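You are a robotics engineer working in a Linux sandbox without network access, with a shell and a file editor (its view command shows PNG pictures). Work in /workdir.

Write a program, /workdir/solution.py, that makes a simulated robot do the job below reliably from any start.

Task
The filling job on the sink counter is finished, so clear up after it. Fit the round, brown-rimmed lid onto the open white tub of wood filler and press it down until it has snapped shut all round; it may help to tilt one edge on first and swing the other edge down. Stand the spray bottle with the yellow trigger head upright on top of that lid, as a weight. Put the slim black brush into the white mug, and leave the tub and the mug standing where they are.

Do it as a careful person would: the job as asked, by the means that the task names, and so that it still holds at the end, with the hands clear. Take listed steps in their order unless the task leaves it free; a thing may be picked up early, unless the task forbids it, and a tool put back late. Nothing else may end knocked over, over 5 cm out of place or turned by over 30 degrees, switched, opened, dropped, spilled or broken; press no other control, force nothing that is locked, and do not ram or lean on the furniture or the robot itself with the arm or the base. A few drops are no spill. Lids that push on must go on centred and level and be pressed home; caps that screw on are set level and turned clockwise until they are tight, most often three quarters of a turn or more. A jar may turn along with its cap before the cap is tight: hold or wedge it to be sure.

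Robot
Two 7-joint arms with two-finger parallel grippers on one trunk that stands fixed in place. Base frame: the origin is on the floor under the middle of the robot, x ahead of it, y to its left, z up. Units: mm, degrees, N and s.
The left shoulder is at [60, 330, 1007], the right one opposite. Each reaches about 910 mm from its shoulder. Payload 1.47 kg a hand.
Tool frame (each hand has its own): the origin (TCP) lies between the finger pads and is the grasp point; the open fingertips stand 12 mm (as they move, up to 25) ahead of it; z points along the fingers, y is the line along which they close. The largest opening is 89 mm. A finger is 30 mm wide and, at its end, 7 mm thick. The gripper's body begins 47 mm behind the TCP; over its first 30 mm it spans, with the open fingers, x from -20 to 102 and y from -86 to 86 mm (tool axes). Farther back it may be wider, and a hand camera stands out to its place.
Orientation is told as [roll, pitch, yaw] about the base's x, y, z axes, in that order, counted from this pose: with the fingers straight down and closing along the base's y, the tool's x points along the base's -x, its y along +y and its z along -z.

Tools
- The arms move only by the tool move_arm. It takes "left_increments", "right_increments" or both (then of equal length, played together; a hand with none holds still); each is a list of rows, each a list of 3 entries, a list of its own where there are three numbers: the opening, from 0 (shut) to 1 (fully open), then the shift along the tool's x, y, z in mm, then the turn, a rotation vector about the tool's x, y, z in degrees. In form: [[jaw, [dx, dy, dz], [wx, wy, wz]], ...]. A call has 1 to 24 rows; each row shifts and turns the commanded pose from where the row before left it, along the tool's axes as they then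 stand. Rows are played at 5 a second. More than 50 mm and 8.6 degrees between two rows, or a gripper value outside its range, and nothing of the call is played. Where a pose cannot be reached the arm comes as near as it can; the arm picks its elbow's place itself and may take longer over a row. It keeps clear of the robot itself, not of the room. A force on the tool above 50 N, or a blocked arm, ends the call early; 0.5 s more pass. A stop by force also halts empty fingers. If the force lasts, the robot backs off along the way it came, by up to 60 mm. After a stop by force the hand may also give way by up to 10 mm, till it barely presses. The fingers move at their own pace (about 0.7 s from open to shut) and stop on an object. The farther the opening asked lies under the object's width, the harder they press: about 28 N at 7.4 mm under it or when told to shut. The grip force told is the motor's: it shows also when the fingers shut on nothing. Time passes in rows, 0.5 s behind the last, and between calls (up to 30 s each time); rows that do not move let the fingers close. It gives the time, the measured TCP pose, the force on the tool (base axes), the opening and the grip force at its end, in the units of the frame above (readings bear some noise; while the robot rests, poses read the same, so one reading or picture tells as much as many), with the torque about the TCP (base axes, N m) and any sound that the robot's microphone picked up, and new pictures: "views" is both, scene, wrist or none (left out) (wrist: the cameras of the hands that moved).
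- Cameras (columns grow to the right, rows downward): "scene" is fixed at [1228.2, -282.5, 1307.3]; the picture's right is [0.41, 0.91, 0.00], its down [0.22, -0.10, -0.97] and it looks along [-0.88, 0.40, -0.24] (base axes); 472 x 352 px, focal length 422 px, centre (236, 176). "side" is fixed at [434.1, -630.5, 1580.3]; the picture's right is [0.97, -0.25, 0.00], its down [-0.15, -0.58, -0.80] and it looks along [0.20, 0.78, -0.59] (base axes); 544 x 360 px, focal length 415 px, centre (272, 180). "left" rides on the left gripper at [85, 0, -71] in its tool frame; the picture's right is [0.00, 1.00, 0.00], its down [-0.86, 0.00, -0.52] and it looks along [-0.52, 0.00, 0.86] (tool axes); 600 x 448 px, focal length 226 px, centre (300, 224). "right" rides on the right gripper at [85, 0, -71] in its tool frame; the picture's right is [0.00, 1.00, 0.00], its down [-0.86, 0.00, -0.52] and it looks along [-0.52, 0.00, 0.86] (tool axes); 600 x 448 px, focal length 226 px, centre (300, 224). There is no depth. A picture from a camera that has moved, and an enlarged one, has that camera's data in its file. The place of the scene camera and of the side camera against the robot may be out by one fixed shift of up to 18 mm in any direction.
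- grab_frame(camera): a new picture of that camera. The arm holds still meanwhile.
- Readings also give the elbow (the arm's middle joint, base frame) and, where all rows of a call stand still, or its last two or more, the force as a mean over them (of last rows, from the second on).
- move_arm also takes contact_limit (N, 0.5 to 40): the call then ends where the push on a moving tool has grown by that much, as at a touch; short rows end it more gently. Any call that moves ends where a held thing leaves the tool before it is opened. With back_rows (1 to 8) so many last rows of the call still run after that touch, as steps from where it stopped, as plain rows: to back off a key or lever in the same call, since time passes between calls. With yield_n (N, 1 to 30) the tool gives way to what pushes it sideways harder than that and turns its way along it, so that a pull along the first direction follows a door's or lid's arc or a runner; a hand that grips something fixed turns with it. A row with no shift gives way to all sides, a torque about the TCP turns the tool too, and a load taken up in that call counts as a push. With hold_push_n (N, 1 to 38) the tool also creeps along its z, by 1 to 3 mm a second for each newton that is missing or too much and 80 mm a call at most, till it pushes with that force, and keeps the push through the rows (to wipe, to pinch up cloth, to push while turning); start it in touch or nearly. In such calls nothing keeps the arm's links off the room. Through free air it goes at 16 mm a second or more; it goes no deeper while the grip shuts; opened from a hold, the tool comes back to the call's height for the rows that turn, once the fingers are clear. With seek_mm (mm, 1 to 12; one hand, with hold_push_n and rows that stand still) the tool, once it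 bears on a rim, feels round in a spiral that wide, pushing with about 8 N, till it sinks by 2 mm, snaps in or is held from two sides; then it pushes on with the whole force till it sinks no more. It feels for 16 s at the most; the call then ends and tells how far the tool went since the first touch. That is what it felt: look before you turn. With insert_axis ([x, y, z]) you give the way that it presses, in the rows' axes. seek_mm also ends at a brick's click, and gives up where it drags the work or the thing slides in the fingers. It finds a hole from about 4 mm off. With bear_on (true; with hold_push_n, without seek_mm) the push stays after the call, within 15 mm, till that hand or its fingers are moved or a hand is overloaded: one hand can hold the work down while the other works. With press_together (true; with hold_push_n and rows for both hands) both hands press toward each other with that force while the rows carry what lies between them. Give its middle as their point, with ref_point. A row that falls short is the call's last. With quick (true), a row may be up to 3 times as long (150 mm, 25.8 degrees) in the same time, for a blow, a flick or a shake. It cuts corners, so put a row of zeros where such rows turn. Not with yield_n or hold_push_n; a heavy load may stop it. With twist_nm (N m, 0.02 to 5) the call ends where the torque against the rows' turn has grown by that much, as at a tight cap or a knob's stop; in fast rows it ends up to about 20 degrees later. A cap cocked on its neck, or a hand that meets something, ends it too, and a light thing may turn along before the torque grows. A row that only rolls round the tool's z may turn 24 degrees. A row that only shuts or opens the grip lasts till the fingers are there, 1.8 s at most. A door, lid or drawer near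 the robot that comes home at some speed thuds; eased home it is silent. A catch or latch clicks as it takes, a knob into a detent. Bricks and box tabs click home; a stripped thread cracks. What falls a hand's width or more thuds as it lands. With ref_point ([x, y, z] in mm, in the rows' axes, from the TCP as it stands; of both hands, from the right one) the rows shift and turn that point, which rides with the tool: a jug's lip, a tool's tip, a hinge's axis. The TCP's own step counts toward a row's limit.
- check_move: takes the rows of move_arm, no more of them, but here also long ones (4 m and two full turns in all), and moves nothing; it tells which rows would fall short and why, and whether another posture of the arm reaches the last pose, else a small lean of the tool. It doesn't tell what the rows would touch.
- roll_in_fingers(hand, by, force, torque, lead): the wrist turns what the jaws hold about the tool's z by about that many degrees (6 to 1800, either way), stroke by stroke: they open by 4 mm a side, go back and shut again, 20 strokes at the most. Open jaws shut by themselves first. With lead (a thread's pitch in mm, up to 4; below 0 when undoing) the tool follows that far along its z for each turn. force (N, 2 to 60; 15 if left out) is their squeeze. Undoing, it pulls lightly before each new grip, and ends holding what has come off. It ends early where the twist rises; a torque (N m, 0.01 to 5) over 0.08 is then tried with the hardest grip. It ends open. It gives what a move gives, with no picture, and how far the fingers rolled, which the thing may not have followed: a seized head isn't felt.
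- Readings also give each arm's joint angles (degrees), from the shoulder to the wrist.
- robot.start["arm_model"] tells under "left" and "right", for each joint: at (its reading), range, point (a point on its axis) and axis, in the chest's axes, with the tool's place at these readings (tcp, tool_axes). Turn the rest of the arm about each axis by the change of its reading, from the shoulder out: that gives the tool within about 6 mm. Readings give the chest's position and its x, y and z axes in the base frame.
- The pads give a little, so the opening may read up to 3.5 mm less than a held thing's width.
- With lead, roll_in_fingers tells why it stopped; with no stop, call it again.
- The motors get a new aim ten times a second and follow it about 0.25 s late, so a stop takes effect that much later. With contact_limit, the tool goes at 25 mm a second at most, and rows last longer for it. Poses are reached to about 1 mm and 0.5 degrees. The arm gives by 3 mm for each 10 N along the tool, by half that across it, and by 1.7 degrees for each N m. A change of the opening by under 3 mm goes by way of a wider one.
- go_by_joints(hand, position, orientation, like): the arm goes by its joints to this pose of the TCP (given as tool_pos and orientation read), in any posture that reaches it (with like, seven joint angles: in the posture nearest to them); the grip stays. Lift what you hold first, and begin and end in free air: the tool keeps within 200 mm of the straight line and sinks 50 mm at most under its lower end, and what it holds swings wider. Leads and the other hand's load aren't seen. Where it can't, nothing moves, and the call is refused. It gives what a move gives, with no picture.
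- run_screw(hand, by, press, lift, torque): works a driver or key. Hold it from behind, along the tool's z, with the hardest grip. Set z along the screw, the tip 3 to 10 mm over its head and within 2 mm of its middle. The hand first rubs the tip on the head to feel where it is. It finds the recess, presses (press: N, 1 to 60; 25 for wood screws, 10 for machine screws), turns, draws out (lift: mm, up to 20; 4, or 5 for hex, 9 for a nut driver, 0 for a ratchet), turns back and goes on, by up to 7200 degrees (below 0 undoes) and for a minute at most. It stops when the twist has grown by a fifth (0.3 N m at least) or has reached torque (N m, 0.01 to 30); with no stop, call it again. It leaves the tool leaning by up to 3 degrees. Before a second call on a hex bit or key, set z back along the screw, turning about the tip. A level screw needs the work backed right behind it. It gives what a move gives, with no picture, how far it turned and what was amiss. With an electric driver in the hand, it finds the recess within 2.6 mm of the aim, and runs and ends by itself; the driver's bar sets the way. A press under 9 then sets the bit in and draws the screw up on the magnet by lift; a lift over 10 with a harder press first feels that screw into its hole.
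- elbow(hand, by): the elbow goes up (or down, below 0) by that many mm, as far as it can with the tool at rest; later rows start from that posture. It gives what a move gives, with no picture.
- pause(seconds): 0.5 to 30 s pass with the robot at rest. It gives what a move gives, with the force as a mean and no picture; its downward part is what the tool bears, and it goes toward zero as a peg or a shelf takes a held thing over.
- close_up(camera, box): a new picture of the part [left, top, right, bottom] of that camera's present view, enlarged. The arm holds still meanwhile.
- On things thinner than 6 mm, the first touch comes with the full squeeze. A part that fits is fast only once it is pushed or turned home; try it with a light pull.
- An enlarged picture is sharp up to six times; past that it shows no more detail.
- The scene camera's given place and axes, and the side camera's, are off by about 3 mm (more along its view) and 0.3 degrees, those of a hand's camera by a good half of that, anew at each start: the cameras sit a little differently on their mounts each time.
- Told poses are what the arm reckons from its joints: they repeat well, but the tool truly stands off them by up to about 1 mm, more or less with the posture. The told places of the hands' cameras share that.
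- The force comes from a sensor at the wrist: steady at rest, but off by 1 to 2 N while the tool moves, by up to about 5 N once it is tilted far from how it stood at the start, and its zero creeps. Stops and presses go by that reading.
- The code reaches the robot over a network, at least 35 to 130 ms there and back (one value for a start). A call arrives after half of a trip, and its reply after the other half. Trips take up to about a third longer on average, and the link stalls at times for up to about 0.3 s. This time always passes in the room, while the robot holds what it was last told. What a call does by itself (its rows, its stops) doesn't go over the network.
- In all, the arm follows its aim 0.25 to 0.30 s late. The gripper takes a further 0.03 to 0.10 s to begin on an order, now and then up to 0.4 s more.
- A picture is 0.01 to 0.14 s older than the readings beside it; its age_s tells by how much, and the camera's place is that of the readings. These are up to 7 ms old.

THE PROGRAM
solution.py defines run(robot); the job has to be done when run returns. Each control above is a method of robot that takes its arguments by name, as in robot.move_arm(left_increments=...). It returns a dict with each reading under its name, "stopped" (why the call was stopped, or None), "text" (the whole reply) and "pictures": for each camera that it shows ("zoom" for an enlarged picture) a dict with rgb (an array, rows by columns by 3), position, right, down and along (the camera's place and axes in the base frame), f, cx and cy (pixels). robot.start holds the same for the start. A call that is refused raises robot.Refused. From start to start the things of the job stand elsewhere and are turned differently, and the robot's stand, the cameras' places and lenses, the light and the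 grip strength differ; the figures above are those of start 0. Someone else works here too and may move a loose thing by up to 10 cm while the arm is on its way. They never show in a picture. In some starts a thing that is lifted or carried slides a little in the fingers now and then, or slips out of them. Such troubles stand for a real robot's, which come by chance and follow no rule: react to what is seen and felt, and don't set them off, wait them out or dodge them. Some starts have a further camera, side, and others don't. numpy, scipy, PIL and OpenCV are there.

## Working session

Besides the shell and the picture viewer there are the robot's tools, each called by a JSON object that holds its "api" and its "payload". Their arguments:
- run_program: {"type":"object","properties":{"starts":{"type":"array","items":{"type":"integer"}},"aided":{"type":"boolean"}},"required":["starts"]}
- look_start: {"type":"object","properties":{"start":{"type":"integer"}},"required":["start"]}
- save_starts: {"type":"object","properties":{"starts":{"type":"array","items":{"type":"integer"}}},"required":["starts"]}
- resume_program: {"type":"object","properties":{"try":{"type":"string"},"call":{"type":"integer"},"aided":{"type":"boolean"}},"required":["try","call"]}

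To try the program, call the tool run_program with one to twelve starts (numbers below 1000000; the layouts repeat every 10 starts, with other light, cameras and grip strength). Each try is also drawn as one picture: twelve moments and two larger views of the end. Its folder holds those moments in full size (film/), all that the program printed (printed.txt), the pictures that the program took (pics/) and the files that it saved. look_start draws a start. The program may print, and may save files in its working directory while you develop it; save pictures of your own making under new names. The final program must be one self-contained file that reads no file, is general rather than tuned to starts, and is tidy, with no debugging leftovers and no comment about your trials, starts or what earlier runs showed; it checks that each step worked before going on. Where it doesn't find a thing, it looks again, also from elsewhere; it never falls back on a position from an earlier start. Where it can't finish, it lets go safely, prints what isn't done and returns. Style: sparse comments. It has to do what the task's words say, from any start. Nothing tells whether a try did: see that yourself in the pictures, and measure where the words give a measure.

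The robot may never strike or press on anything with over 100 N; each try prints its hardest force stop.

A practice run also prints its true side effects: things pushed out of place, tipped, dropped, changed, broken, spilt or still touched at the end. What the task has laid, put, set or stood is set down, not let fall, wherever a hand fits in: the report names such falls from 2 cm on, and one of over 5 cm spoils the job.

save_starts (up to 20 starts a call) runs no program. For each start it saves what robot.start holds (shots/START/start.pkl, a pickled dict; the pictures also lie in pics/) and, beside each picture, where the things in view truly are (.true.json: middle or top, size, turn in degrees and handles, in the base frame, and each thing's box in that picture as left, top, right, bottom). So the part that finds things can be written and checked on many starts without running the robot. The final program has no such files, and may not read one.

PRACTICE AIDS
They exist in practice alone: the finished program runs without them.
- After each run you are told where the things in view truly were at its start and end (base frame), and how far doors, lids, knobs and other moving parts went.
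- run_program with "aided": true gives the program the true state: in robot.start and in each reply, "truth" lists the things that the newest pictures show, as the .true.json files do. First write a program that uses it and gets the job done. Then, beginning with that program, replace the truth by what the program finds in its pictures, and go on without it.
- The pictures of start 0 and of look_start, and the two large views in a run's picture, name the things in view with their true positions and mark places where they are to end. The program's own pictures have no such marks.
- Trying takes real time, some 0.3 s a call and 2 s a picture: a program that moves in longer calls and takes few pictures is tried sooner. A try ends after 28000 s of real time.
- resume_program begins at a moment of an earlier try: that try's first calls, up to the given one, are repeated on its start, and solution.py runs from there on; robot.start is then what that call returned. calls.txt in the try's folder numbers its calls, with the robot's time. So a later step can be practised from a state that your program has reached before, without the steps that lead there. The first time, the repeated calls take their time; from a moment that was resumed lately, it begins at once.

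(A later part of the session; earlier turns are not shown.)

View /workdir/runs/036_start2/film.png

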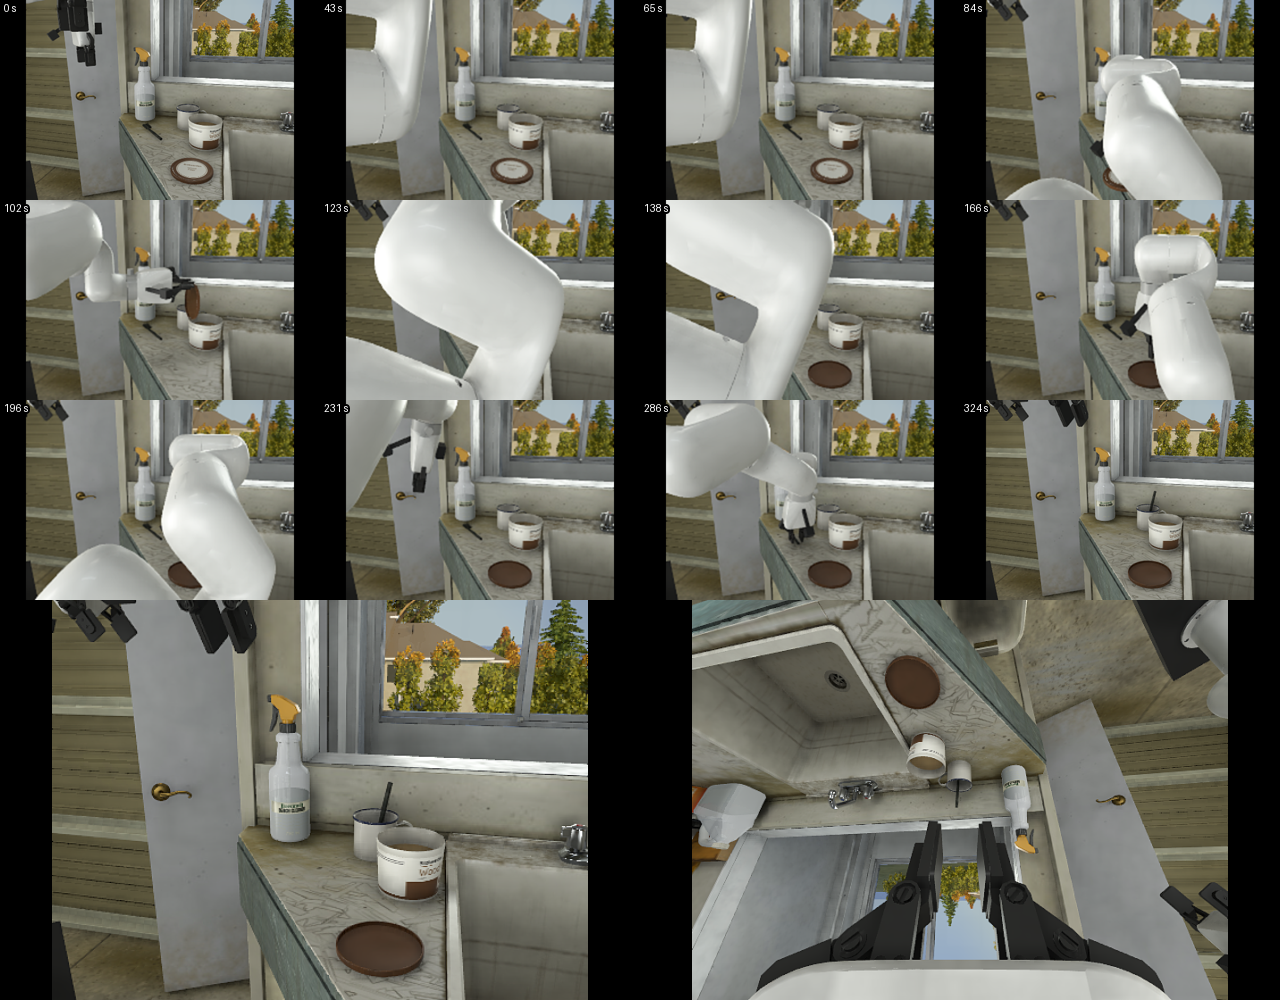

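```bash
cd /workdir && ls && wc -l src/*.py && cat build.sh && cat solution.py && cat src/a_geom.py src/b_room.py
```

```text
__pycache__
arg.json
build.sh
deveyes.py
devlib.py
devlog.py
devres.py
devres2.py
devworld.py
dset.py
ed.py
lib.py
mont.py
pics
roommap.py
runs
shots
showlook.py
sl.py
sol_dev.py
solution.py
src
src_bak1
start0
t_abs.py
t_cal.py
t_counter.py
t_dbg.py
t_det.py
t_glance.py
t_handle.py
t_held.py
t_held2.py
t_mem.py
t_mug.py
t_over.py
t_pick.py
t_pinch.py
t_plan.py
t_sum.py
t_surv.py
t_sweep.py
t_top.py
t_ways.py
t_x.py
tools_truth.py
vis.py
  195 src/a_geom.py
   88 src/b_room.py
  283 src/c_vision.py
   82 src/c_zcounter.py
  290 src/d_motion.py
  204 src/e_ways.py
  229 src/f_eyes.py
  486 src/g_job.py
   16 src/h_run.py
 1873 total
#!/bin/bash
cd /workdir; cat src/[a-y]_*.py > lib.py
import sys
sys.path.insert(0,'/workdir')
from devlog import dev_run
def run(robot):
    dev_run(robot)
"""Clear up the sink counter: lid onto the tub, spray bottle onto the lid, brush into the mug."""
import functools
import itertools
import math

import cv2
import numpy as np
from scipy import ndimage, optimize
from scipy.spatial.transform import Rotation

HANDS = ("right", "left")
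UP = np.array([0.0, 0.0, 1.0])
TOOL_DOWN = np.diag([-1.0, 1.0, -1.0])
CAMERA_PLACE = np.array([85.0, 0.0, -71.0])
CAMERA_AXES = np.array([[0.0, 1.0, 0.0], [-0.856, 0.0, -0.517], [-0.517, 0.0, 0.856]])

# Sizes in mm; a pair is a circle's radius and height.
LID_R, LID_H, LABEL_R, LABEL_H = 57.6, 9.5, 42.3, 8.2
TUB_R, TUB_H = 55.0, 89.0
BAND, FILLER, LIP = ((49.0, 5.1), (49.0, 8.9)), (51.1, 59.4), (53.4, 89.4)
SHUT_H, SEATED_H = 92.0, 93.6  # the lid's top over the counter when snapped shut, and when it only sits on the tub
MUG_R, MUG_H, MUG_RIM, MUG_FOOT = 45.0, 80.0, (43.3, 78.0), (40.5, 2.1)
BOTTLE_R, BOTTLE_H, COLLAR = 42.0, 297.0, (16.3, 223.7, 242.0)
HEAD = ((11, 247), (-13, 247), (-26, 263), (-20, 278), (20, 295), (31, 295), (31, 283))
BRUSH_L, BRUSH_R, BRUSH_HEAD, BRISTLES = 145.0, 4.7, 38.0, 18.0
MAX_OPENING = 89.0


class Failed(Exception):
    """A step did not work out."""


class Lost(Failed):
    """A thing was not found from any place."""


# ---------------------------------------------------------------- geometry

def unit(v):
    v = np.asarray(v, float)
    return v / np.linalg.norm(v, axis=-1, keepdims=True)


def length(v):
    return float(np.linalg.norm(v))


def at(xy, z):
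    return np.array([xy[0], xy[1], z], float)


def heading(degrees):
    return np.array([math.cos(math.radians(degrees)), math.sin(math.radians(degrees)), 0.0])


def ring(middle, radius, count=12):
    return np.array([middle + heading(a) * radius for a in np.arange(count) * 360 / count])


def azimuth(v):
    return math.degrees(math.atan2(v[1], v[0]))


def turn(axis, degrees):
    return Rotation.from_rotvec(unit(axis) * math.radians(degrees)).as_matrix()


def tool_axes(z, x):
    z = unit(z)
    x = unit(x - z * np.dot(x, z))
    return np.stack([x, np.cross(z, x), z], 1)


def orientation(rot):
    """Roll, pitch and yaw of the tool, as the robot counts them."""
    m = rot @ TOOL_DOWN
    yaw = math.atan2(m[1, 0], m[0, 0])
    m = turn(UP, -math.degrees(yaw)) @ m
    return np.degrees([math.atan2(-m[1, 2], m[1, 1]), math.atan2(-m[2, 0], m[0, 0]), yaw]).tolist()


def angle_between(ra, rb):
    return math.degrees(Rotation.from_matrix(ra.T @ rb).magnitude())


def between(a, b, step, degrees):
    """Poses on the straight way from pose a (left out) to pose b."""
    spin = Rotation.from_matrix(a[1].T @ b[1]).as_rotvec()
    n = max(1, math.ceil(length(b[0] - a[0]) / step), math.ceil(math.degrees(length(spin)) / degrees))
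    return [(a[0] + (b[0] - a[0]) * i / n, a[1] @ Rotation.from_rotvec(spin * i / n).as_matrix())
            for i in range(1, n + 1)]


def tip_reach(opening):
    """How far the fingertips stand ahead of the TCP."""
    return float(np.interp(opening, [0, 22, 44, 67, 89], [24.8, 25.3, 23.9, 19.9, 12.7]))


def box_points(lo, hi, spacing):
    axes = [np.linspace(a, b, max(2, math.ceil((b - a) / spacing) + 1)) for a, b in zip(lo, hi)]
    grid = np.stack(np.meshgrid(*axes), -1).reshape(-1, 3)
    return grid[(np.isclose(grid, lo) | np.isclose(grid, hi)).any(1)]


@functools.lru_cache(None)
def hand_points(opening):
    """Points on the hand's body and on its fingers, in the tool frame."""
    half, tip = opening / 2, tip_reach(opening)
    body = [box_points((-26, -54, -75), (30, 54, -42), 22), box_points((-34, -55, -150), (37, 55, -95), 36),
            box_points((-56, -20, -117), (-36, 20, -74), 45), box_points((76, -19, -98), (112, 19, -60), 20),
            [[55, 0, -110]]]
    fingers = []
    for side in (-1, 1):
        flip = np.array([1, side, 1])
        body.append(box_points((-7, half + 12, tip - 76), (7, 54 + 0.38 * opening, tip - 62), 25) * flip)
        body.append(box_points((-14, half, tip - 60), (14, half + 18, tip - 38), 30) * flip)
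        fingers.append(box_points((-15, half, tip - 32), (15, half + 14, tip - 13), 20) * flip)
        fingers.append(box_points((-15, half, tip - 0.1), (15, half + 7, tip), 15)[::2] * flip)
    return np.vstack(body), np.vstack(fingers)


def hand_solids(opening):
    """The hand's convex parts, in the tool frame."""
    half, tip = opening / 2, tip_reach(opening)
    parts = [box_points((-28, -55, -70), (30, 55, -45), 200), box_points((-34, -55, -165), (37, 55, -70), 200),
             box_points((40, -19, -115), (112, 19, -66), 200)]
    for flip in ([1, 1, 1], [1, -1, 1]):
        parts.append(np.vstack([box_points((-16, half - 1, tip), (16, half + 8, tip + 1), 200),
                                box_points((-16, half - 1, tip - 45), (16, half + 16, tip - 13), 200)]) * flip)
        parts.append(np.vstack([box_points((-16, half - 1, tip - 60), (16, half + 20, tip - 32), 200),
                                box_points((-9, 40, -75), (9, 58 + 0.38 * opening, tip - 60), 200)]) * flip)
    return parts


def spin_matrices(axis, angles):
    k = np.cross(np.eye(3), axis)
    return np.eye(3) + np.sin(angles)[:, None, None] * k + (1 - np.cos(angles))[:, None, None] * (k @ k)


class Chain:
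    """Kinematics of one arm, for many postures at once (radians)."""

    RADII = np.array([68, 62, 62, 66, 58, 56, 54, 66, 42, 42, 46])

    def __init__(self, start, hand):
        model = start["arm_model"][hand]
        origin, axes = np.array(start["chest position"]), np.array(start["chest axes"])
        self.zero = np.radians(model["at"])
        self.low, self.high = np.radians(model["range"]).T
        self.points = origin + np.array(model["point"]) @ axes
        self.axes = unit(np.array(model["axis"]) @ axes)
        self.tcp = origin + np.array(model["tcp"]) @ axes
        self.tool = Rotation.from_matrix((np.array(model["tool_axes"]) @ axes).T).as_matrix()
        self.shoulder = self.points[0]
        self.low[3] = math.radians(28)  # the elbow is straight a little below this

    def seeds(self, random, count):
        middle, spread = np.radians([[0, 10, 0, 90, 0, 45, 0], [90, 45, 70, 30, 160, 100, 160]])
        return middle + spread * random.uniform(-1, 1, (count, 7))

    def forward(self, q):
        rot, shift = np.broadcast_to(np.eye(3), (len(q), 3, 3)), np.zeros((len(q), 3))
        points, axes = [], []
        for i in range(7):
            points.append(rot @ self.points[i] + shift)
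            axes.append(rot @ self.axes[i])
            rot = rot @ spin_matrices(self.axes[i], q[:, i] - self.zero[i])
            shift = points[-1] - rot @ self.points[i]
        return rot @ self.tcp + shift, rot @ self.tool, np.stack(points, 1), np.stack(axes, 1)

    def solve(self, q, pos, rot, steps):
        """Least joint motion from the postures q to the poses; gives postures and which got there."""
        for step in range(steps + 1):
            tcp, tool, points, axes = self.forward(q)
            error = np.hstack([(pos - tcp) / 300, Rotation.from_matrix(rot @ tool.transpose(0, 2, 1)).as_rotvec()])
            size = np.linalg.norm(error, axis=1)
            if step == steps or size.max() < 0.001:
                return q, size < 0.006
            jac = np.concatenate([np.cross(axes, tcp[:, None] - points) / 300, axes], 2)
            error *= np.minimum(1, 0.5 / np.maximum(size, 1e-9))[:, None]
            gain = np.linalg.solve(jac.transpose(0, 2, 1) @ jac + 0.002 * np.eye(6), error[..., None])
            q = np.clip(q + (jac @ gain)[..., 0], self.low + 0.03, self.high - 0.03)

    def slack(self, q):
        return np.degrees(np.minimum(q - self.low, self.high - q).min(-1))

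    def balls(self, q):
        """Centres of balls (RADII) that cover the links, and the tool's poses."""
        tcp, tool, points, axes = self.forward(q)
        shoulder, upper, elbow, wrist = points[:, 1], points[:, 2], points[:, 3], points[:, 5]
        bend = wrist + axes[:, 4] * np.sum((elbow - wrist) * axes[:, 4], 1, keepdims=True)
        centres = [shoulder, shoulder * 0.6 + upper * 0.4, shoulder * 0.25 + upper * 0.75, elbow]
        centres += [bend + (wrist - bend) * t for t in (0.2, 0.47, 0.74, 1.0)]
        centres += [tcp - tool[:, :, 2] * back for back in (175, 210, 250)]
        return np.stack(centres, 1), tcp, tool


class Counter:
    """The sink counter; u runs along the wall and v towards it, from the corner of the slanting front edge."""

    EDGE = heading(125.2)
    INWARD = heading(35.2)
    EDGE_LENGTH, LEFT_END, SINK_U, SINK_V, WALL_V = 615.0, -355.0, 85.0, 33.0, 578.0

    def __init__(self, corner, degrees):
        self.corner, self.degrees = np.array(corner, float), degrees
        self.top = self.corner[2]
        self.axes = turn(UP, degrees)
        self.edge, self.inward = self.axes @ self.EDGE, self.axes @ self.INWARD

    def local(self, points):
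        return (points - self.corner) @ self.axes

    def inset(self, points):
        """How far inside the front edge."""
        return (points - self.corner) @ self.inward

    def margin(self, points):
        """How far inside the outline of the flat top."""
        u, v, _ = np.moveaxis(self.local(points), -1, 0)
        return np.min([self.inset(points), v, u - self.LEFT_END, self.SINK_U - u, self.WALL_V - v], 0)

    def top_distance(self, points):
        u, v, h = np.moveaxis(self.local(points), -1, 0)
        outside = np.max([-self.inset(points) - 6 * (h < -4), -v - 6, self.LEFT_END - u], 0)
        return np.minimum(corner_distance(outside, h), corner_distance(np.maximum(self.SINK_U - u, -v), h - 9))

    def wall_distance(self, points):
        u, v, h = np.moveaxis(self.local(points), -1, 0)
        jamb = corner_distance(u - self.LEFT_END - 20, self.WALL_V - 35 - v)
        tap = corner_distance(np.maximum(270 - u, 320 - v), h - 170)
        return np.min([self.WALL_V - v, jamb, tap], 0)


def corner_distance(a, b):
    """Signed distance from the region where both a and b are negative."""
    return np.hypot(np.maximum(a, 0), np.maximum(b, 0)) + np.minimum(np.maximum(a, b), 0)


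class Room:
    """The counter and the things on it, each by the middle of its foot."""

    SHAPES = {"lid": [(LID_R, 0, LID_H)], "tub": [(TUB_R, 0, TUB_H)], "mug": [(MUG_R, 0, MUG_H)],
              "bottle": [(BOTTLE_R, 0, 150), (28, 150, 222), (42, 222, BOTTLE_H)]}

    def __init__(self):
        self.counter = None
        self.things = {}
        self.brush_axis = self.handle = None  # the ways that the brush's head and the mug's handle point

    def set_top(self, top):
        """Put the counter, and the things with it, at this height."""
        rise = UP * (top - self.counter.top)
        self.counter.corner, self.counter.top = self.counter.corner + rise, top
        for name in self.things:
            self.things[name] = self.things[name] + rise

    def solids(self, skip):
        """Convex sets of points that cover the standing things."""
        return [np.vstack([ring(foot + UP * h, r) for h in heights]) for name, foot in self.things.items()
                if name not in skip for r, *heights in self.SHAPES.get(name, [])]

    def thing_distance(self, name, points):
        offset = points - self.things[name]
        if name == "brush":
            along = np.clip(offset @ self.brush_axis, -BRUSH_L / 2, BRUSH_L / 2)
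            return np.linalg.norm(offset - along[..., None] * self.brush_axis, axis=-1) - 2 * BRUSH_R
        parts = [(offset, *shape) for shape in self.SHAPES[name]]
        if name == "mug":
            parts.append((offset, 76, 0, 72) if self.handle is None else (offset - self.handle * 56, 22, 0, 72))
        return np.min([corner_distance(np.hypot(p[..., 0], p[..., 1]) - r, np.maximum(low - p[..., 2], p[..., 2] - high))
                       for p, r, low, high in parts], 0)

    def distance(self, points, skip=()):
        x, y, z = np.moveaxis(points, -1, 0)
        found = [np.hypot(x + 135, y) - 35, corner_distance(x - 170, z - 750),
                 corner_distance(np.hypot(x - 60, np.abs(y) - 330) - 65, z - 980)]
        if self.counter and "wall" not in skip:
            found.append(self.counter.wall_distance(points))
        if self.counter and "counter" not in skip:
            found.append(self.counter.top_distance(points))
        found += [self.thing_distance(name, points) for name in self.things if name not in skip]
        return np.min(found, 0)
```

```bash
cd /workdir && cat src/c_vision.py src/c_zcounter.py
```

```text
# ---------------------------------------------------------------- vision

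# Weights of log brightness, redness and yellowness.
TINTS = {"dark": (-0.7, 0, 0), "brown": (-0.3, 0.9, 0.4), "tan": (0, 1.0, 1.0), "yellow": (0, 0.3, 0.7),
         "blue": (-0.9, 0, -0.6), "light": (1.0, 0, 0)}
ROUGHNESS = {"yellow": 1.6, "dark": 0.7}  # mm by which the outlines may miss edges of these tints


class View:
    """A picture with its camera; doubt is how far that camera may stand from where it is told to."""

    def __init__(self, picture, camera=None, doubt=2.0):
        self.camera, self.doubt = camera, doubt
        self.eye = np.asarray(picture["position"], float)
        self.axes = np.array([picture["right"], picture["down"], picture["along"]], float)
        self.f, self.centre = picture["f"], np.array([picture["cx"], picture["cy"]], float)
        self.rgb, self.size = picture["rgb"], np.array(picture["rgb"].shape[1::-1])
        self.nearest = np.full(self.rgb.shape[:2], 1e4, np.float32)

    def image(self):
        red, green, blue = np.moveaxis(np.log(self.rgb.astype(np.float32) + 6), -1, 0)
        return np.dstack([(red + green + blue) / 3, red - green, green - blue])

    def pixels(self, points):
        x, y, depth = (points @ axis - self.eye @ axis for axis in self.axes)
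        gain = self.f / np.maximum(depth, 10)
        return np.stack([np.where(depth > 10, x * gain + self.centre[0], -1e4), y * gain + self.centre[1]], -1)

    def scale(self, point):
        """Pixels a millimetre."""
        return self.f / max(10.0, (point - self.eye) @ self.axes[2])

    def hide(self, solids):
        """Note where these convex solids cover the picture, and how near they are."""
        for solid in sorted(solids, key=lambda solid: -np.linalg.norm(solid - self.eye, axis=1).min()):
            seen = (solid - self.eye) @ self.axes.T
            if (seen[:, 2] > 10).mean() > 0.5:
                pixels = np.clip(seen[:, :2] / np.maximum(seen[:, 2:], 5) * self.f + self.centre, -2e4, 2e4)
                cv2.fillConvexPoly(self.nearest, cv2.convexHull(pixels.astype(np.int32)), np.linalg.norm(seen, axis=1).min())

    @functools.lru_cache(24)
    def steps(self, tint, blur):
        """The tint's step across each pixel, along columns and rows."""
        smooth = cv2.GaussianBlur(cv2.transform(self.image, np.float32([TINTS[tint]])), (0, 0), blur)
        return cv2.merge([cv2.Sobel(smooth, -1, *order, scale=0.31 * math.hypot(blur, 0.8)) for order in ((1, 0), (0, 1))])

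    def plan(self, middle, reach, cell):
        """The brightness of the level plane through middle as seen from above, and where it is in view."""
        steps = np.arange(-round(reach / cell), round(reach / cell) + 1) * cell
        places = middle + np.stack([*np.meshgrid(steps, steps, indexing="ij"), np.zeros((len(steps),) * 2)], -1)
        smooth = cv2.GaussianBlur(self.image[..., 0], (0, 0), max(0.4, 0.45 * cell * self.scale(middle)))
        found = look_up(np.dstack([smooth, self.nearest]), self.pixels(places))
        return found[..., 0], found[..., 1] > np.linalg.norm(places - self.eye, axis=2)


def look_up(image, pixels):
    return cv2.remap(image, (pixels - 0.5).astype(np.float32), None, cv2.INTER_LINEAR, borderValue=0)


# An outline is a list of edges as they show from an eye, all in the thing's own axes. An edge is (points along it,
# a point on the side where the tint is stronger, the tint, how far it lies from the points away from that side).

def arc(eye, radius, height, first, last, step=15):
    """Points on a level circle, between these bearings counted from the eye's."""
    angles = np.radians(azimuth(eye) + np.linspace(first, last, round((last - first) / step) + 1))
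    return np.stack([radius * np.cos(angles), radius * np.sin(angles), np.full(len(angles), height)], 1)


def flanks(eye, radius, low, high, tint, count, top_radius=None):
    """The two sides of an upright cylinder or cone."""
    graze = math.degrees(math.acos(min(0.99, radius / length(eye[:2]))))
    ends = zip(*(arc(eye, r, h, -graze, graze, 2 * graze) for r, h in ((radius, low), (top_radius or radius, high))))
    return [(np.linspace(a, b, count), UP * (low + high) / 2, tint, 0) for a, b in ends]


def lid_outline(eye):
    middle, near, far = UP * LID_H / 2, (-67, 67), (105, 255)
    edges = [(arc(eye, LID_R - 0.2, LID_H - 0.5, *(far if eye[2] > LID_H else near)), middle, "brown", 0),
             (arc(eye, LID_R, 0.7, *(near if eye[2] > 0 else far)), middle, "brown", 0)]
    if eye[2] > LID_H + 0.2 * length(eye[:2]):
        label = arc(eye, LABEL_R, LABEL_H, 0, 345)
        edges.append((label, label * [1.1, 1.1, 1], "brown", 0))
    return edges + flanks(eye, LID_R, 2, LID_H - 2.5, "brown", 2)


def wall_outline(eye):
    """The tub's white sides and the brown band round its foot."""
    bottom, top = arc(eye, *BAND[0], -66, 66, 11), arc(eye, *BAND[1], -66, 66, 22)
    return [(bottom, bottom + UP, "brown", 0), (top, top - UP, "brown", 0)] + flanks(eye, 52.2, 50, 74, "light", 4, 53.6)


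def tub_outline(eye):
    def within(points, radius, height):
        crossing = points + (eye - points) * ((height - points[:, 2]) / (eye[2] - points[:, 2]))[:, None]
        return points[np.hypot(crossing[:, 0], crossing[:, 1]) < radius - 1.5]

    edges = wall_outline(eye) + flanks(eye, TUB_R, TUB_H - 6, TUB_H - 2, "light", 2)
    if eye[2] > TUB_H + 5:
        filler, lip = within(arc(eye, *FILLER, 5, 355, 10), *LIP), within(arc(eye, *LIP, -85, 85, 10), *FILLER)
        edges += [(points, points * [0.9, 0.9, 1], "tan", 0) for points in (filler, lip) if len(points) > 1]
    return edges


def shut_outline(eye):
    """The lid on the tub, from the lid's foot."""
    drop = UP * (SHUT_H - LID_H)
    return lid_outline(eye) + [(points - drop, side - drop, *rest) for points, side, *rest in wall_outline(eye + drop)]


def mug_outline(eye):
    """The blue line of the rim, and the white body."""
    rim, foot = arc(eye, *MUG_RIM, 0, 345), arc(eye, *MUG_FOOT, -72, 72, 12)
    edges = [(rim, rim * [grow, grow, 1], "blue", 1.7) for grow in (0.9, 1.1)]
    return edges + [(foot, foot + UP, "light", 0)] + flanks(eye, MUG_FOOT[0] + 0.5, 8, 58, "light", 7)


def handle_outline(eye):
    """The mug's handle, which points along x."""
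    out = np.array([turn([0, 1, 0], angle)[:, 0] for angle in range(-70, 71, 14)])
    bow, across = [48, 0, 46] + out * 23, unit(np.cross(eye, np.cross(out, [0, 1, 0])))
    return [(bow, bow + across * side, "light", 4.0) for side in (1, -1)]


def bottle_outline(eye):
    """The yellow head, whose trigger points along x, and the black collar under it."""
    corners = np.array([[x, y, h] for x, h in HEAD for y in (-11, 11)])
    ray = unit(UP * 270 - eye)
    plane = tool_axes(ray, UP + [0.01, 0, 0])[:, :2]
    flat = (corners - eye) @ plane / ((corners - eye) @ ray)[:, None]
    hull = corners[cv2.convexHull(flat.astype(np.float32), returnPoints=False)[:, 0]]
    edges = [(np.linspace(a, b, 2 + round(length((b - a) @ plane) / 7) + 1)[1:-1], UP * 270, "yellow", 0)
             for a, b in zip(hull, np.roll(hull, 1, 0)) if length((b - a) @ plane) > 11]
    radius, low, high = COLLAR
    foot = arc(eye, radius, low, -60, 60, 20)
    return edges + [(foot, foot + UP, "dark", 0)] + flanks(eye, radius, low + 3, high - 3, "dark", 4)


def brush_outline(eye):
    """The brush lies along x with its head forward and its bristles to the right."""
    end, neck, edges = BRUSH_L / 2, BRUSH_L / 2 - BRUSH_HEAD, []
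    along, aside = np.eye(3)[:2]
    for side, last in ((1, end - 4), (-1, neck - 8)):
        shaft = np.linspace(5 - end, last, round((last + end) / 9))[:, None] * along
        edges.append((shaft, shaft - aside * side, "dark", BRUSH_R - 0.3))
    tips = np.linspace([neck + 5, -BRISTLES, 0], [end - 5, -BRISTLES, 0], 5)
    edges.append((tips, tips + aside, "dark", 1.0))
    for x, first, last, inward in ((-end, 2, -2, 1), (end, 2, -13, -1), (neck, -8, -14, 1)):
        points = np.linspace([x, first, 0], [x, last, 0], 3)
        edges.append((points, points + along * inward, "dark", 3 * abs(unit(eye)[0])))
    return edges


def shaft_outline(eye, first, last):
    """A stretch of the brush's shaft, which runs along x."""
    shaft = np.linspace([first, 0, 0], [last, 0, 0], round((last - first) / 6))
    return [(shaft, shaft + unit(np.cross(eye, [side, 0, 0])), "dark", BRUSH_R - 0.3) for side in (1, -1)]


class Probes:
    """Points on an outline in one view, with the way across it in the picture."""

    def __init__(self, view, outline, pose):
        self.view, (origin, axes) = view, pose
        local, normals, self.tints, offsets = [], [], [], []
        for points, side, tint, offset in outline((view.eye - origin) @ axes):
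            pixels = view.pixels(origin + points @ axes.T)
            normal = np.gradient(pixels, axis=0)[:, ::-1] * [1, -1]
            normal /= np.linalg.norm(normal, axis=1, keepdims=True) + 1e-9
            normal *= np.sign(np.sum(normal * (view.pixels(origin + side @ axes.T) - pixels), 1))[:, None]
            local, normals = local + [points], normals + [normal]
            self.tints, offsets = self.tints + [tint] * len(points), offsets + [offset] * len(points)
        self.local, self.normals, self.offsets = np.vstack(local), np.vstack(normals), np.array(offsets, float)
        self.points = origin + self.local @ axes.T
        middle = self.points.mean(0)
        self.scale, self.range = view.scale(middle), length(middle - view.eye)
        self.noise = np.hypot(0.6, np.array([ROUGHNESS.get(tint, 0.4) for tint in self.tints]) * self.scale)

    def read(self, pixels, blur):
        """At rows of pixels, one for each probe: the step across the outline, the whole step, and whether in view."""
        blur, found = min(max(0.8, 1.25 ** round(math.log(blur, 1.25))), 18), np.empty(pixels.shape, np.float32)
        for tint in set(self.tints):
            chosen = np.array(self.tints) == tint
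            found[:, chosen] = look_up(self.view.steps(tint, blur), pixels[:, chosen])
        across = found[..., 0] * self.normals[:, 0] + found[..., 1] * self.normals[:, 1]
        return across, np.sqrt(found[..., 0] ** 2 + found[..., 1] ** 2), look_up(self.view.nearest, pixels) > self.range

    def place(self, points, blur):
        """Where the edges show at this blur; those of a thin line spread with it."""
        spread = np.where(self.offsets > 1.5, np.maximum(self.offsets * self.scale, 1.1 * blur), self.offsets * self.scale)
        return self.view.pixels(points) - self.normals * spread[:, None]

    def score(self, shifts, cell):
        """For each shift of the thing, how well the probes agree in sum, and how many are in view."""
        blur = max(0.8, 0.55 * cell * self.scale)
        across, whole, seen = self.read(self.place(shifts[:, None] + self.points, blur), blur)
        agree = across * np.abs(across) / ((whole + 0.1) * (whole + 1e-3))
        return (agree * seen).sum(1) / len(self.local), seen.mean(1)

    def measure(self, reach):
        """How many pixels off each probe the nearest fitting edge is, how clear it is, and which are in view."""
        reach = max(reach * self.scale, 2.5 * self.noise.max(), 2.0)
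        blur, steps = max(0.8, min(reach / 4, 0.5 * self.scale + reach / 10)), np.linspace(-reach, reach, 21)
        across, whole, seen = self.read(self.place(self.points, blur) + steps[:, None, None] * self.normals, blur)
        worth = np.maximum(across, 0) ** 3 / (whole ** 2 + 1e-6) * (1 - 0.6 * (steps[:, None] / reach) ** 2)
        best, each = worth[1:-1].argmax(0) + 1, np.arange(len(self.local))
        before, peak, after = (across[best + k, each] for k in (-1, 0, 1))
        bend = np.minimum(before + after - 2 * peak, -1e-6)
        off = steps[best] + np.clip((before - after) / (2 * bend), -1.5, 1.5) * (steps[1] - steps[0])
        clear = np.clip(worth[best, each] / 0.15 - 0.2, 0, 1) * (peak > 0.9 * np.maximum(before, after))
        return off, clear * seen.all(0), seen.all(0)


def search(views, outline, middle, reach, turns=(0,), cell=4.0, allowed=None):
    """The likeliest places on the level plane round middle: (score, place, turn, each view's shift), best first."""
    tile = 33
    count = max(1, round(2 * reach / cell / tile))
    tile = math.ceil(2 * reach / cell / count)
    steps = (np.arange(count * tile) - (count * tile - 1) / 2) * cell
    places = middle + np.stack([*np.meshgrid(steps, steps, indexing="ij"), np.zeros((len(steps),) * 2)], -1)
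    wanted = np.ones(places.shape[:2], bool) if allowed is None else allowed(places)
    sums, seen = np.zeros((2, len(views), len(turns)) + places.shape[:2], np.float32)
    tiles = [np.s_[i:i + tile, j:j + tile] for i, j in itertools.product(range(0, len(steps), tile), repeat=2)]
    for (v, view), part, (t, degrees) in itertools.product(enumerate(views), tiles, enumerate(turns)):
        centre = places[part].mean((0, 1))
        border = view.size / 2 + (tile * cell + 100) * view.scale(centre)
        if wanted[part].any() and np.all(np.abs(view.pixels(centre) - view.size / 2) < border):
            probes = Probes(view, outline, (centre, turn(UP, degrees)))
            sums[v, t][part][wanted[part]], seen[v, t][part][wanted[part]] = probes.score(places[part][wanted[part]] - centre, cell)
    slack = [round(1.5 * view.doubt / cell + 0.2) for view in views]
    merit = sums - 0.2 * seen
    total = sum(ndimage.maximum_filter(merit[v], (1, 2 * k + 1, 2 * k + 1)) * 0.8 + merit[v] * 0.2 for v, k in enumerate(slack))
    total = np.where(wanted, total, -9)
    peaks = []
    for _ in range(3):
        t, i, j = np.unravel_index(total.argmax(), total.shape)
        if total[t, i, j] <= 0:
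            break
        shifts = []
        for v, k in enumerate(slack):
            part = np.s_[max(i - k, 0):i + k + 1, max(j - k, 0):j + k + 1]
            near = places[part].reshape(-1, 3) - places[i, j]
            shifts.append(near[(merit[v, t][part].ravel() - 0.002 * np.linalg.norm(near, axis=1)).argmax()])
        peaks.append((total[t, i, j], places[i, j], turns[t], np.array(shifts)))
        total[:, np.linalg.norm(places - places[i, j], axis=2) < 25] = -9
    return peaks


def fit(views, parts, start, doubts, shifts, reaches=(6, 4, 2.5, 1.5, 1.5)):
    """Fit outlines to the edges in all views at once, each view with a shift of its own.

    parts(x) gives the outlines with their poses. Gives x, the shifts, and for each view and outline the shares of the
    probes that are in view and that lie on an edge.
    """
    n = len(start)
    x = np.concatenate([start, np.ravel(shifts)]).astype(float)
    prior = np.concatenate([start, np.zeros(3 * len(views))])
    stiffness = np.concatenate([doubts, np.repeat([view.doubt for view in views], 3)]) ** -2.0
    for reach in reaches:
        normal, pull, shares = np.diag(stiffness), stiffness * (prior - x), []
        nudged = [parts(x[:n] + 0.01 * step) for step in np.eye(n)]
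        for v, view in enumerate(views):
            own = slice(n + 3 * v, n + 3 * v + 3)
            for k, (outline, (origin, axes)) in enumerate(parts(x[:n])):
                probes = Probes(view, outline, (origin + x[own], axes))
                off, clear, seen = probes.measure(reach)
                base = view.pixels(probes.points)
                slope = np.stack([np.sum((view.pixels(probes.points + step * 0.01) - base) * probes.normals, 1) / 0.01
                                  for step in np.eye(3)], 1)
                rows = np.zeros((len(off), len(x)))
                rows[:, own] = slope
                for i, moved in enumerate(nudged):
                    motion = moved[k][1][0] - origin + probes.local @ (moved[k][1][1] - axes).T
                    rows[:, i] = np.sum(slope * motion, 1) / 0.01
                noise = probes.noise
                weight = clear / (noise ** 2 * (1 + (off / np.maximum(1.4 * noise, 0.4 * reach * probes.scale)) ** 2)) * 25 / len(off)
                normal += rows.T @ (rows * weight[:, None])
                pull += rows.T @ (weight * off)
                shares.append((seen.mean(), np.mean(clear * (np.abs(off) < 1.7 * noise))))
        x += np.linalg.solve(normal, pull)
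    return x[:n], x[n:].reshape(-1, 3), np.reshape(shares, (len(views), -1, 2))


def counter_lines():
    """Points on the counter's edges, the way across in which they get lighter, and their weights."""
    lines = [(Counter.EDGE * 10, Counter.EDGE * (Counter.EDGE_LENGTH - 10), Counter.INWARD, 1.0),
             (at((Counter.SINK_U + 4, 50), 0), at((Counter.SINK_U + 4, 560), 0), heading(0), 0.8),
             (at((Counter.SINK_U - 3, 50), 0), at((Counter.SINK_U - 3, 560), 0), heading(180), 0.5),
             (at((110, Counter.SINK_V + 2), 0), at((400, Counter.SINK_V + 2), 0), heading(90), 0.5)]
    points, normals = [], []
    for a, b, normal, weight in lines:
        n = round(length(b - a) / 12)
        points.append(np.linspace(a, b, n))
        normals.append(np.tile(normal * weight, (n, 1)))
    return np.vstack(points)[:, :2], np.vstack(normals)[:, :2]


def slope_map(views, middle, reach, cell, blur):
    """Mean over the views of the clipped brightness slope on the plane."""
    total, count = 0.0, 0.5
    for view in views:
        brightness, seen = view.plan(middle, reach, cell)
        slope = np.dstack(np.gradient(cv2.GaussianBlur(brightness, (0, 0), blur / cell))) * blur / cell
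        slope /= np.linalg.norm(slope, axis=2, keepdims=True) + 0.06
        seen = cv2.erode(seen.astype(np.float32), np.ones((7, 7)))[..., None]
        total, count = total + slope * seen, count + seen
    return total / np.sqrt(count)


def find_counter(views, middle, things):
    """Search for the counter's edges in the plane through middle, such that it bears the things."""
    points, normals = counter_lines()
    cell, reach = 5.0, 900.0
    slopes = slope_map(views, middle, reach, cell, 5.0)
    n, span = round(reach / cell), 130
    steps = np.arange(-span, span + 1) * cell
    corners = middle + np.stack([*np.meshgrid(steps, steps, indexing="ij"), np.zeros((len(steps),) * 2)], -1)
    slopes = np.pad(slopes, ((span, span), (span, span), (0, 0))).astype(np.float32)
    best = (-np.inf, None)
    for degrees in np.arange(-180, 180, 1.0):
        probe = Counter(np.zeros(3), degrees)
        allowed = probe.inset(-corners) < -150
        if not allowed.any():
            continue
        for thing in things:
            allowed &= probe.margin(thing - corners) > -10
        if not allowed.any():
            continue
        rows, columns = np.nonzero(allowed)
        spin = probe.axes[:2, :2]
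        shifts = np.round(points @ spin.T / cell).astype(int) + n
        found = slopes[rows[:, None] + shifts[:, 0], columns[:, None] + shifts[:, 1]]
        scores = np.einsum("ijk,jk->i", found, normals @ spin.T)
        i = scores.argmax()
        if scores[i] > best[0]:
            best = (scores[i], Counter(corners[rows[i], columns[i]], degrees))
    return best[1]


def fit_counter(views, counter):
    """Refine the counter's place on sharper edges."""
    points, normals = counter_lines()
    middle, reach, cell = counter.corner + counter.axes @ [0, 280, 0], 520.0, 1.5
    pivot = np.array([-80.0, 200.0])
    for blur, span in ((4.0, 8.0), (2.0, 3.0)):
        slopes = slope_map(views, middle, reach, cell, blur)

        def moved(x):
            spin = turn(UP, counter.degrees + x[2] / 5)
            return Counter(counter.corner + (counter.axes - spin) @ at(pivot, 0) + at(x, 0), counter.degrees + x[2] / 5)

        def misfit(x):
            trial = moved(x)
            spin = trial.axes[:2, :2]
            index = ((points @ spin.T + (trial.corner - middle)[:2]) / cell + round(reach / cell)).T
            found = np.stack([ndimage.map_coordinates(slopes[..., k], index, order=1) for k in (0, 1)], 1)
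            return -np.sum(found * (normals @ spin.T)) / len(points)

        start = min(itertools.product(np.linspace(-span, span, 5), repeat=3), key=lambda x: misfit(np.array(x)))
        simplex = np.array(start) + np.vstack([np.zeros(3), np.eye(3) * 1.5])
        found = optimize.minimize(misfit, start, method="Nelder-Mead", options={"initial_simplex": simplex, "xatol": 0.1})
        counter = moved(found.x)
    return counter
```

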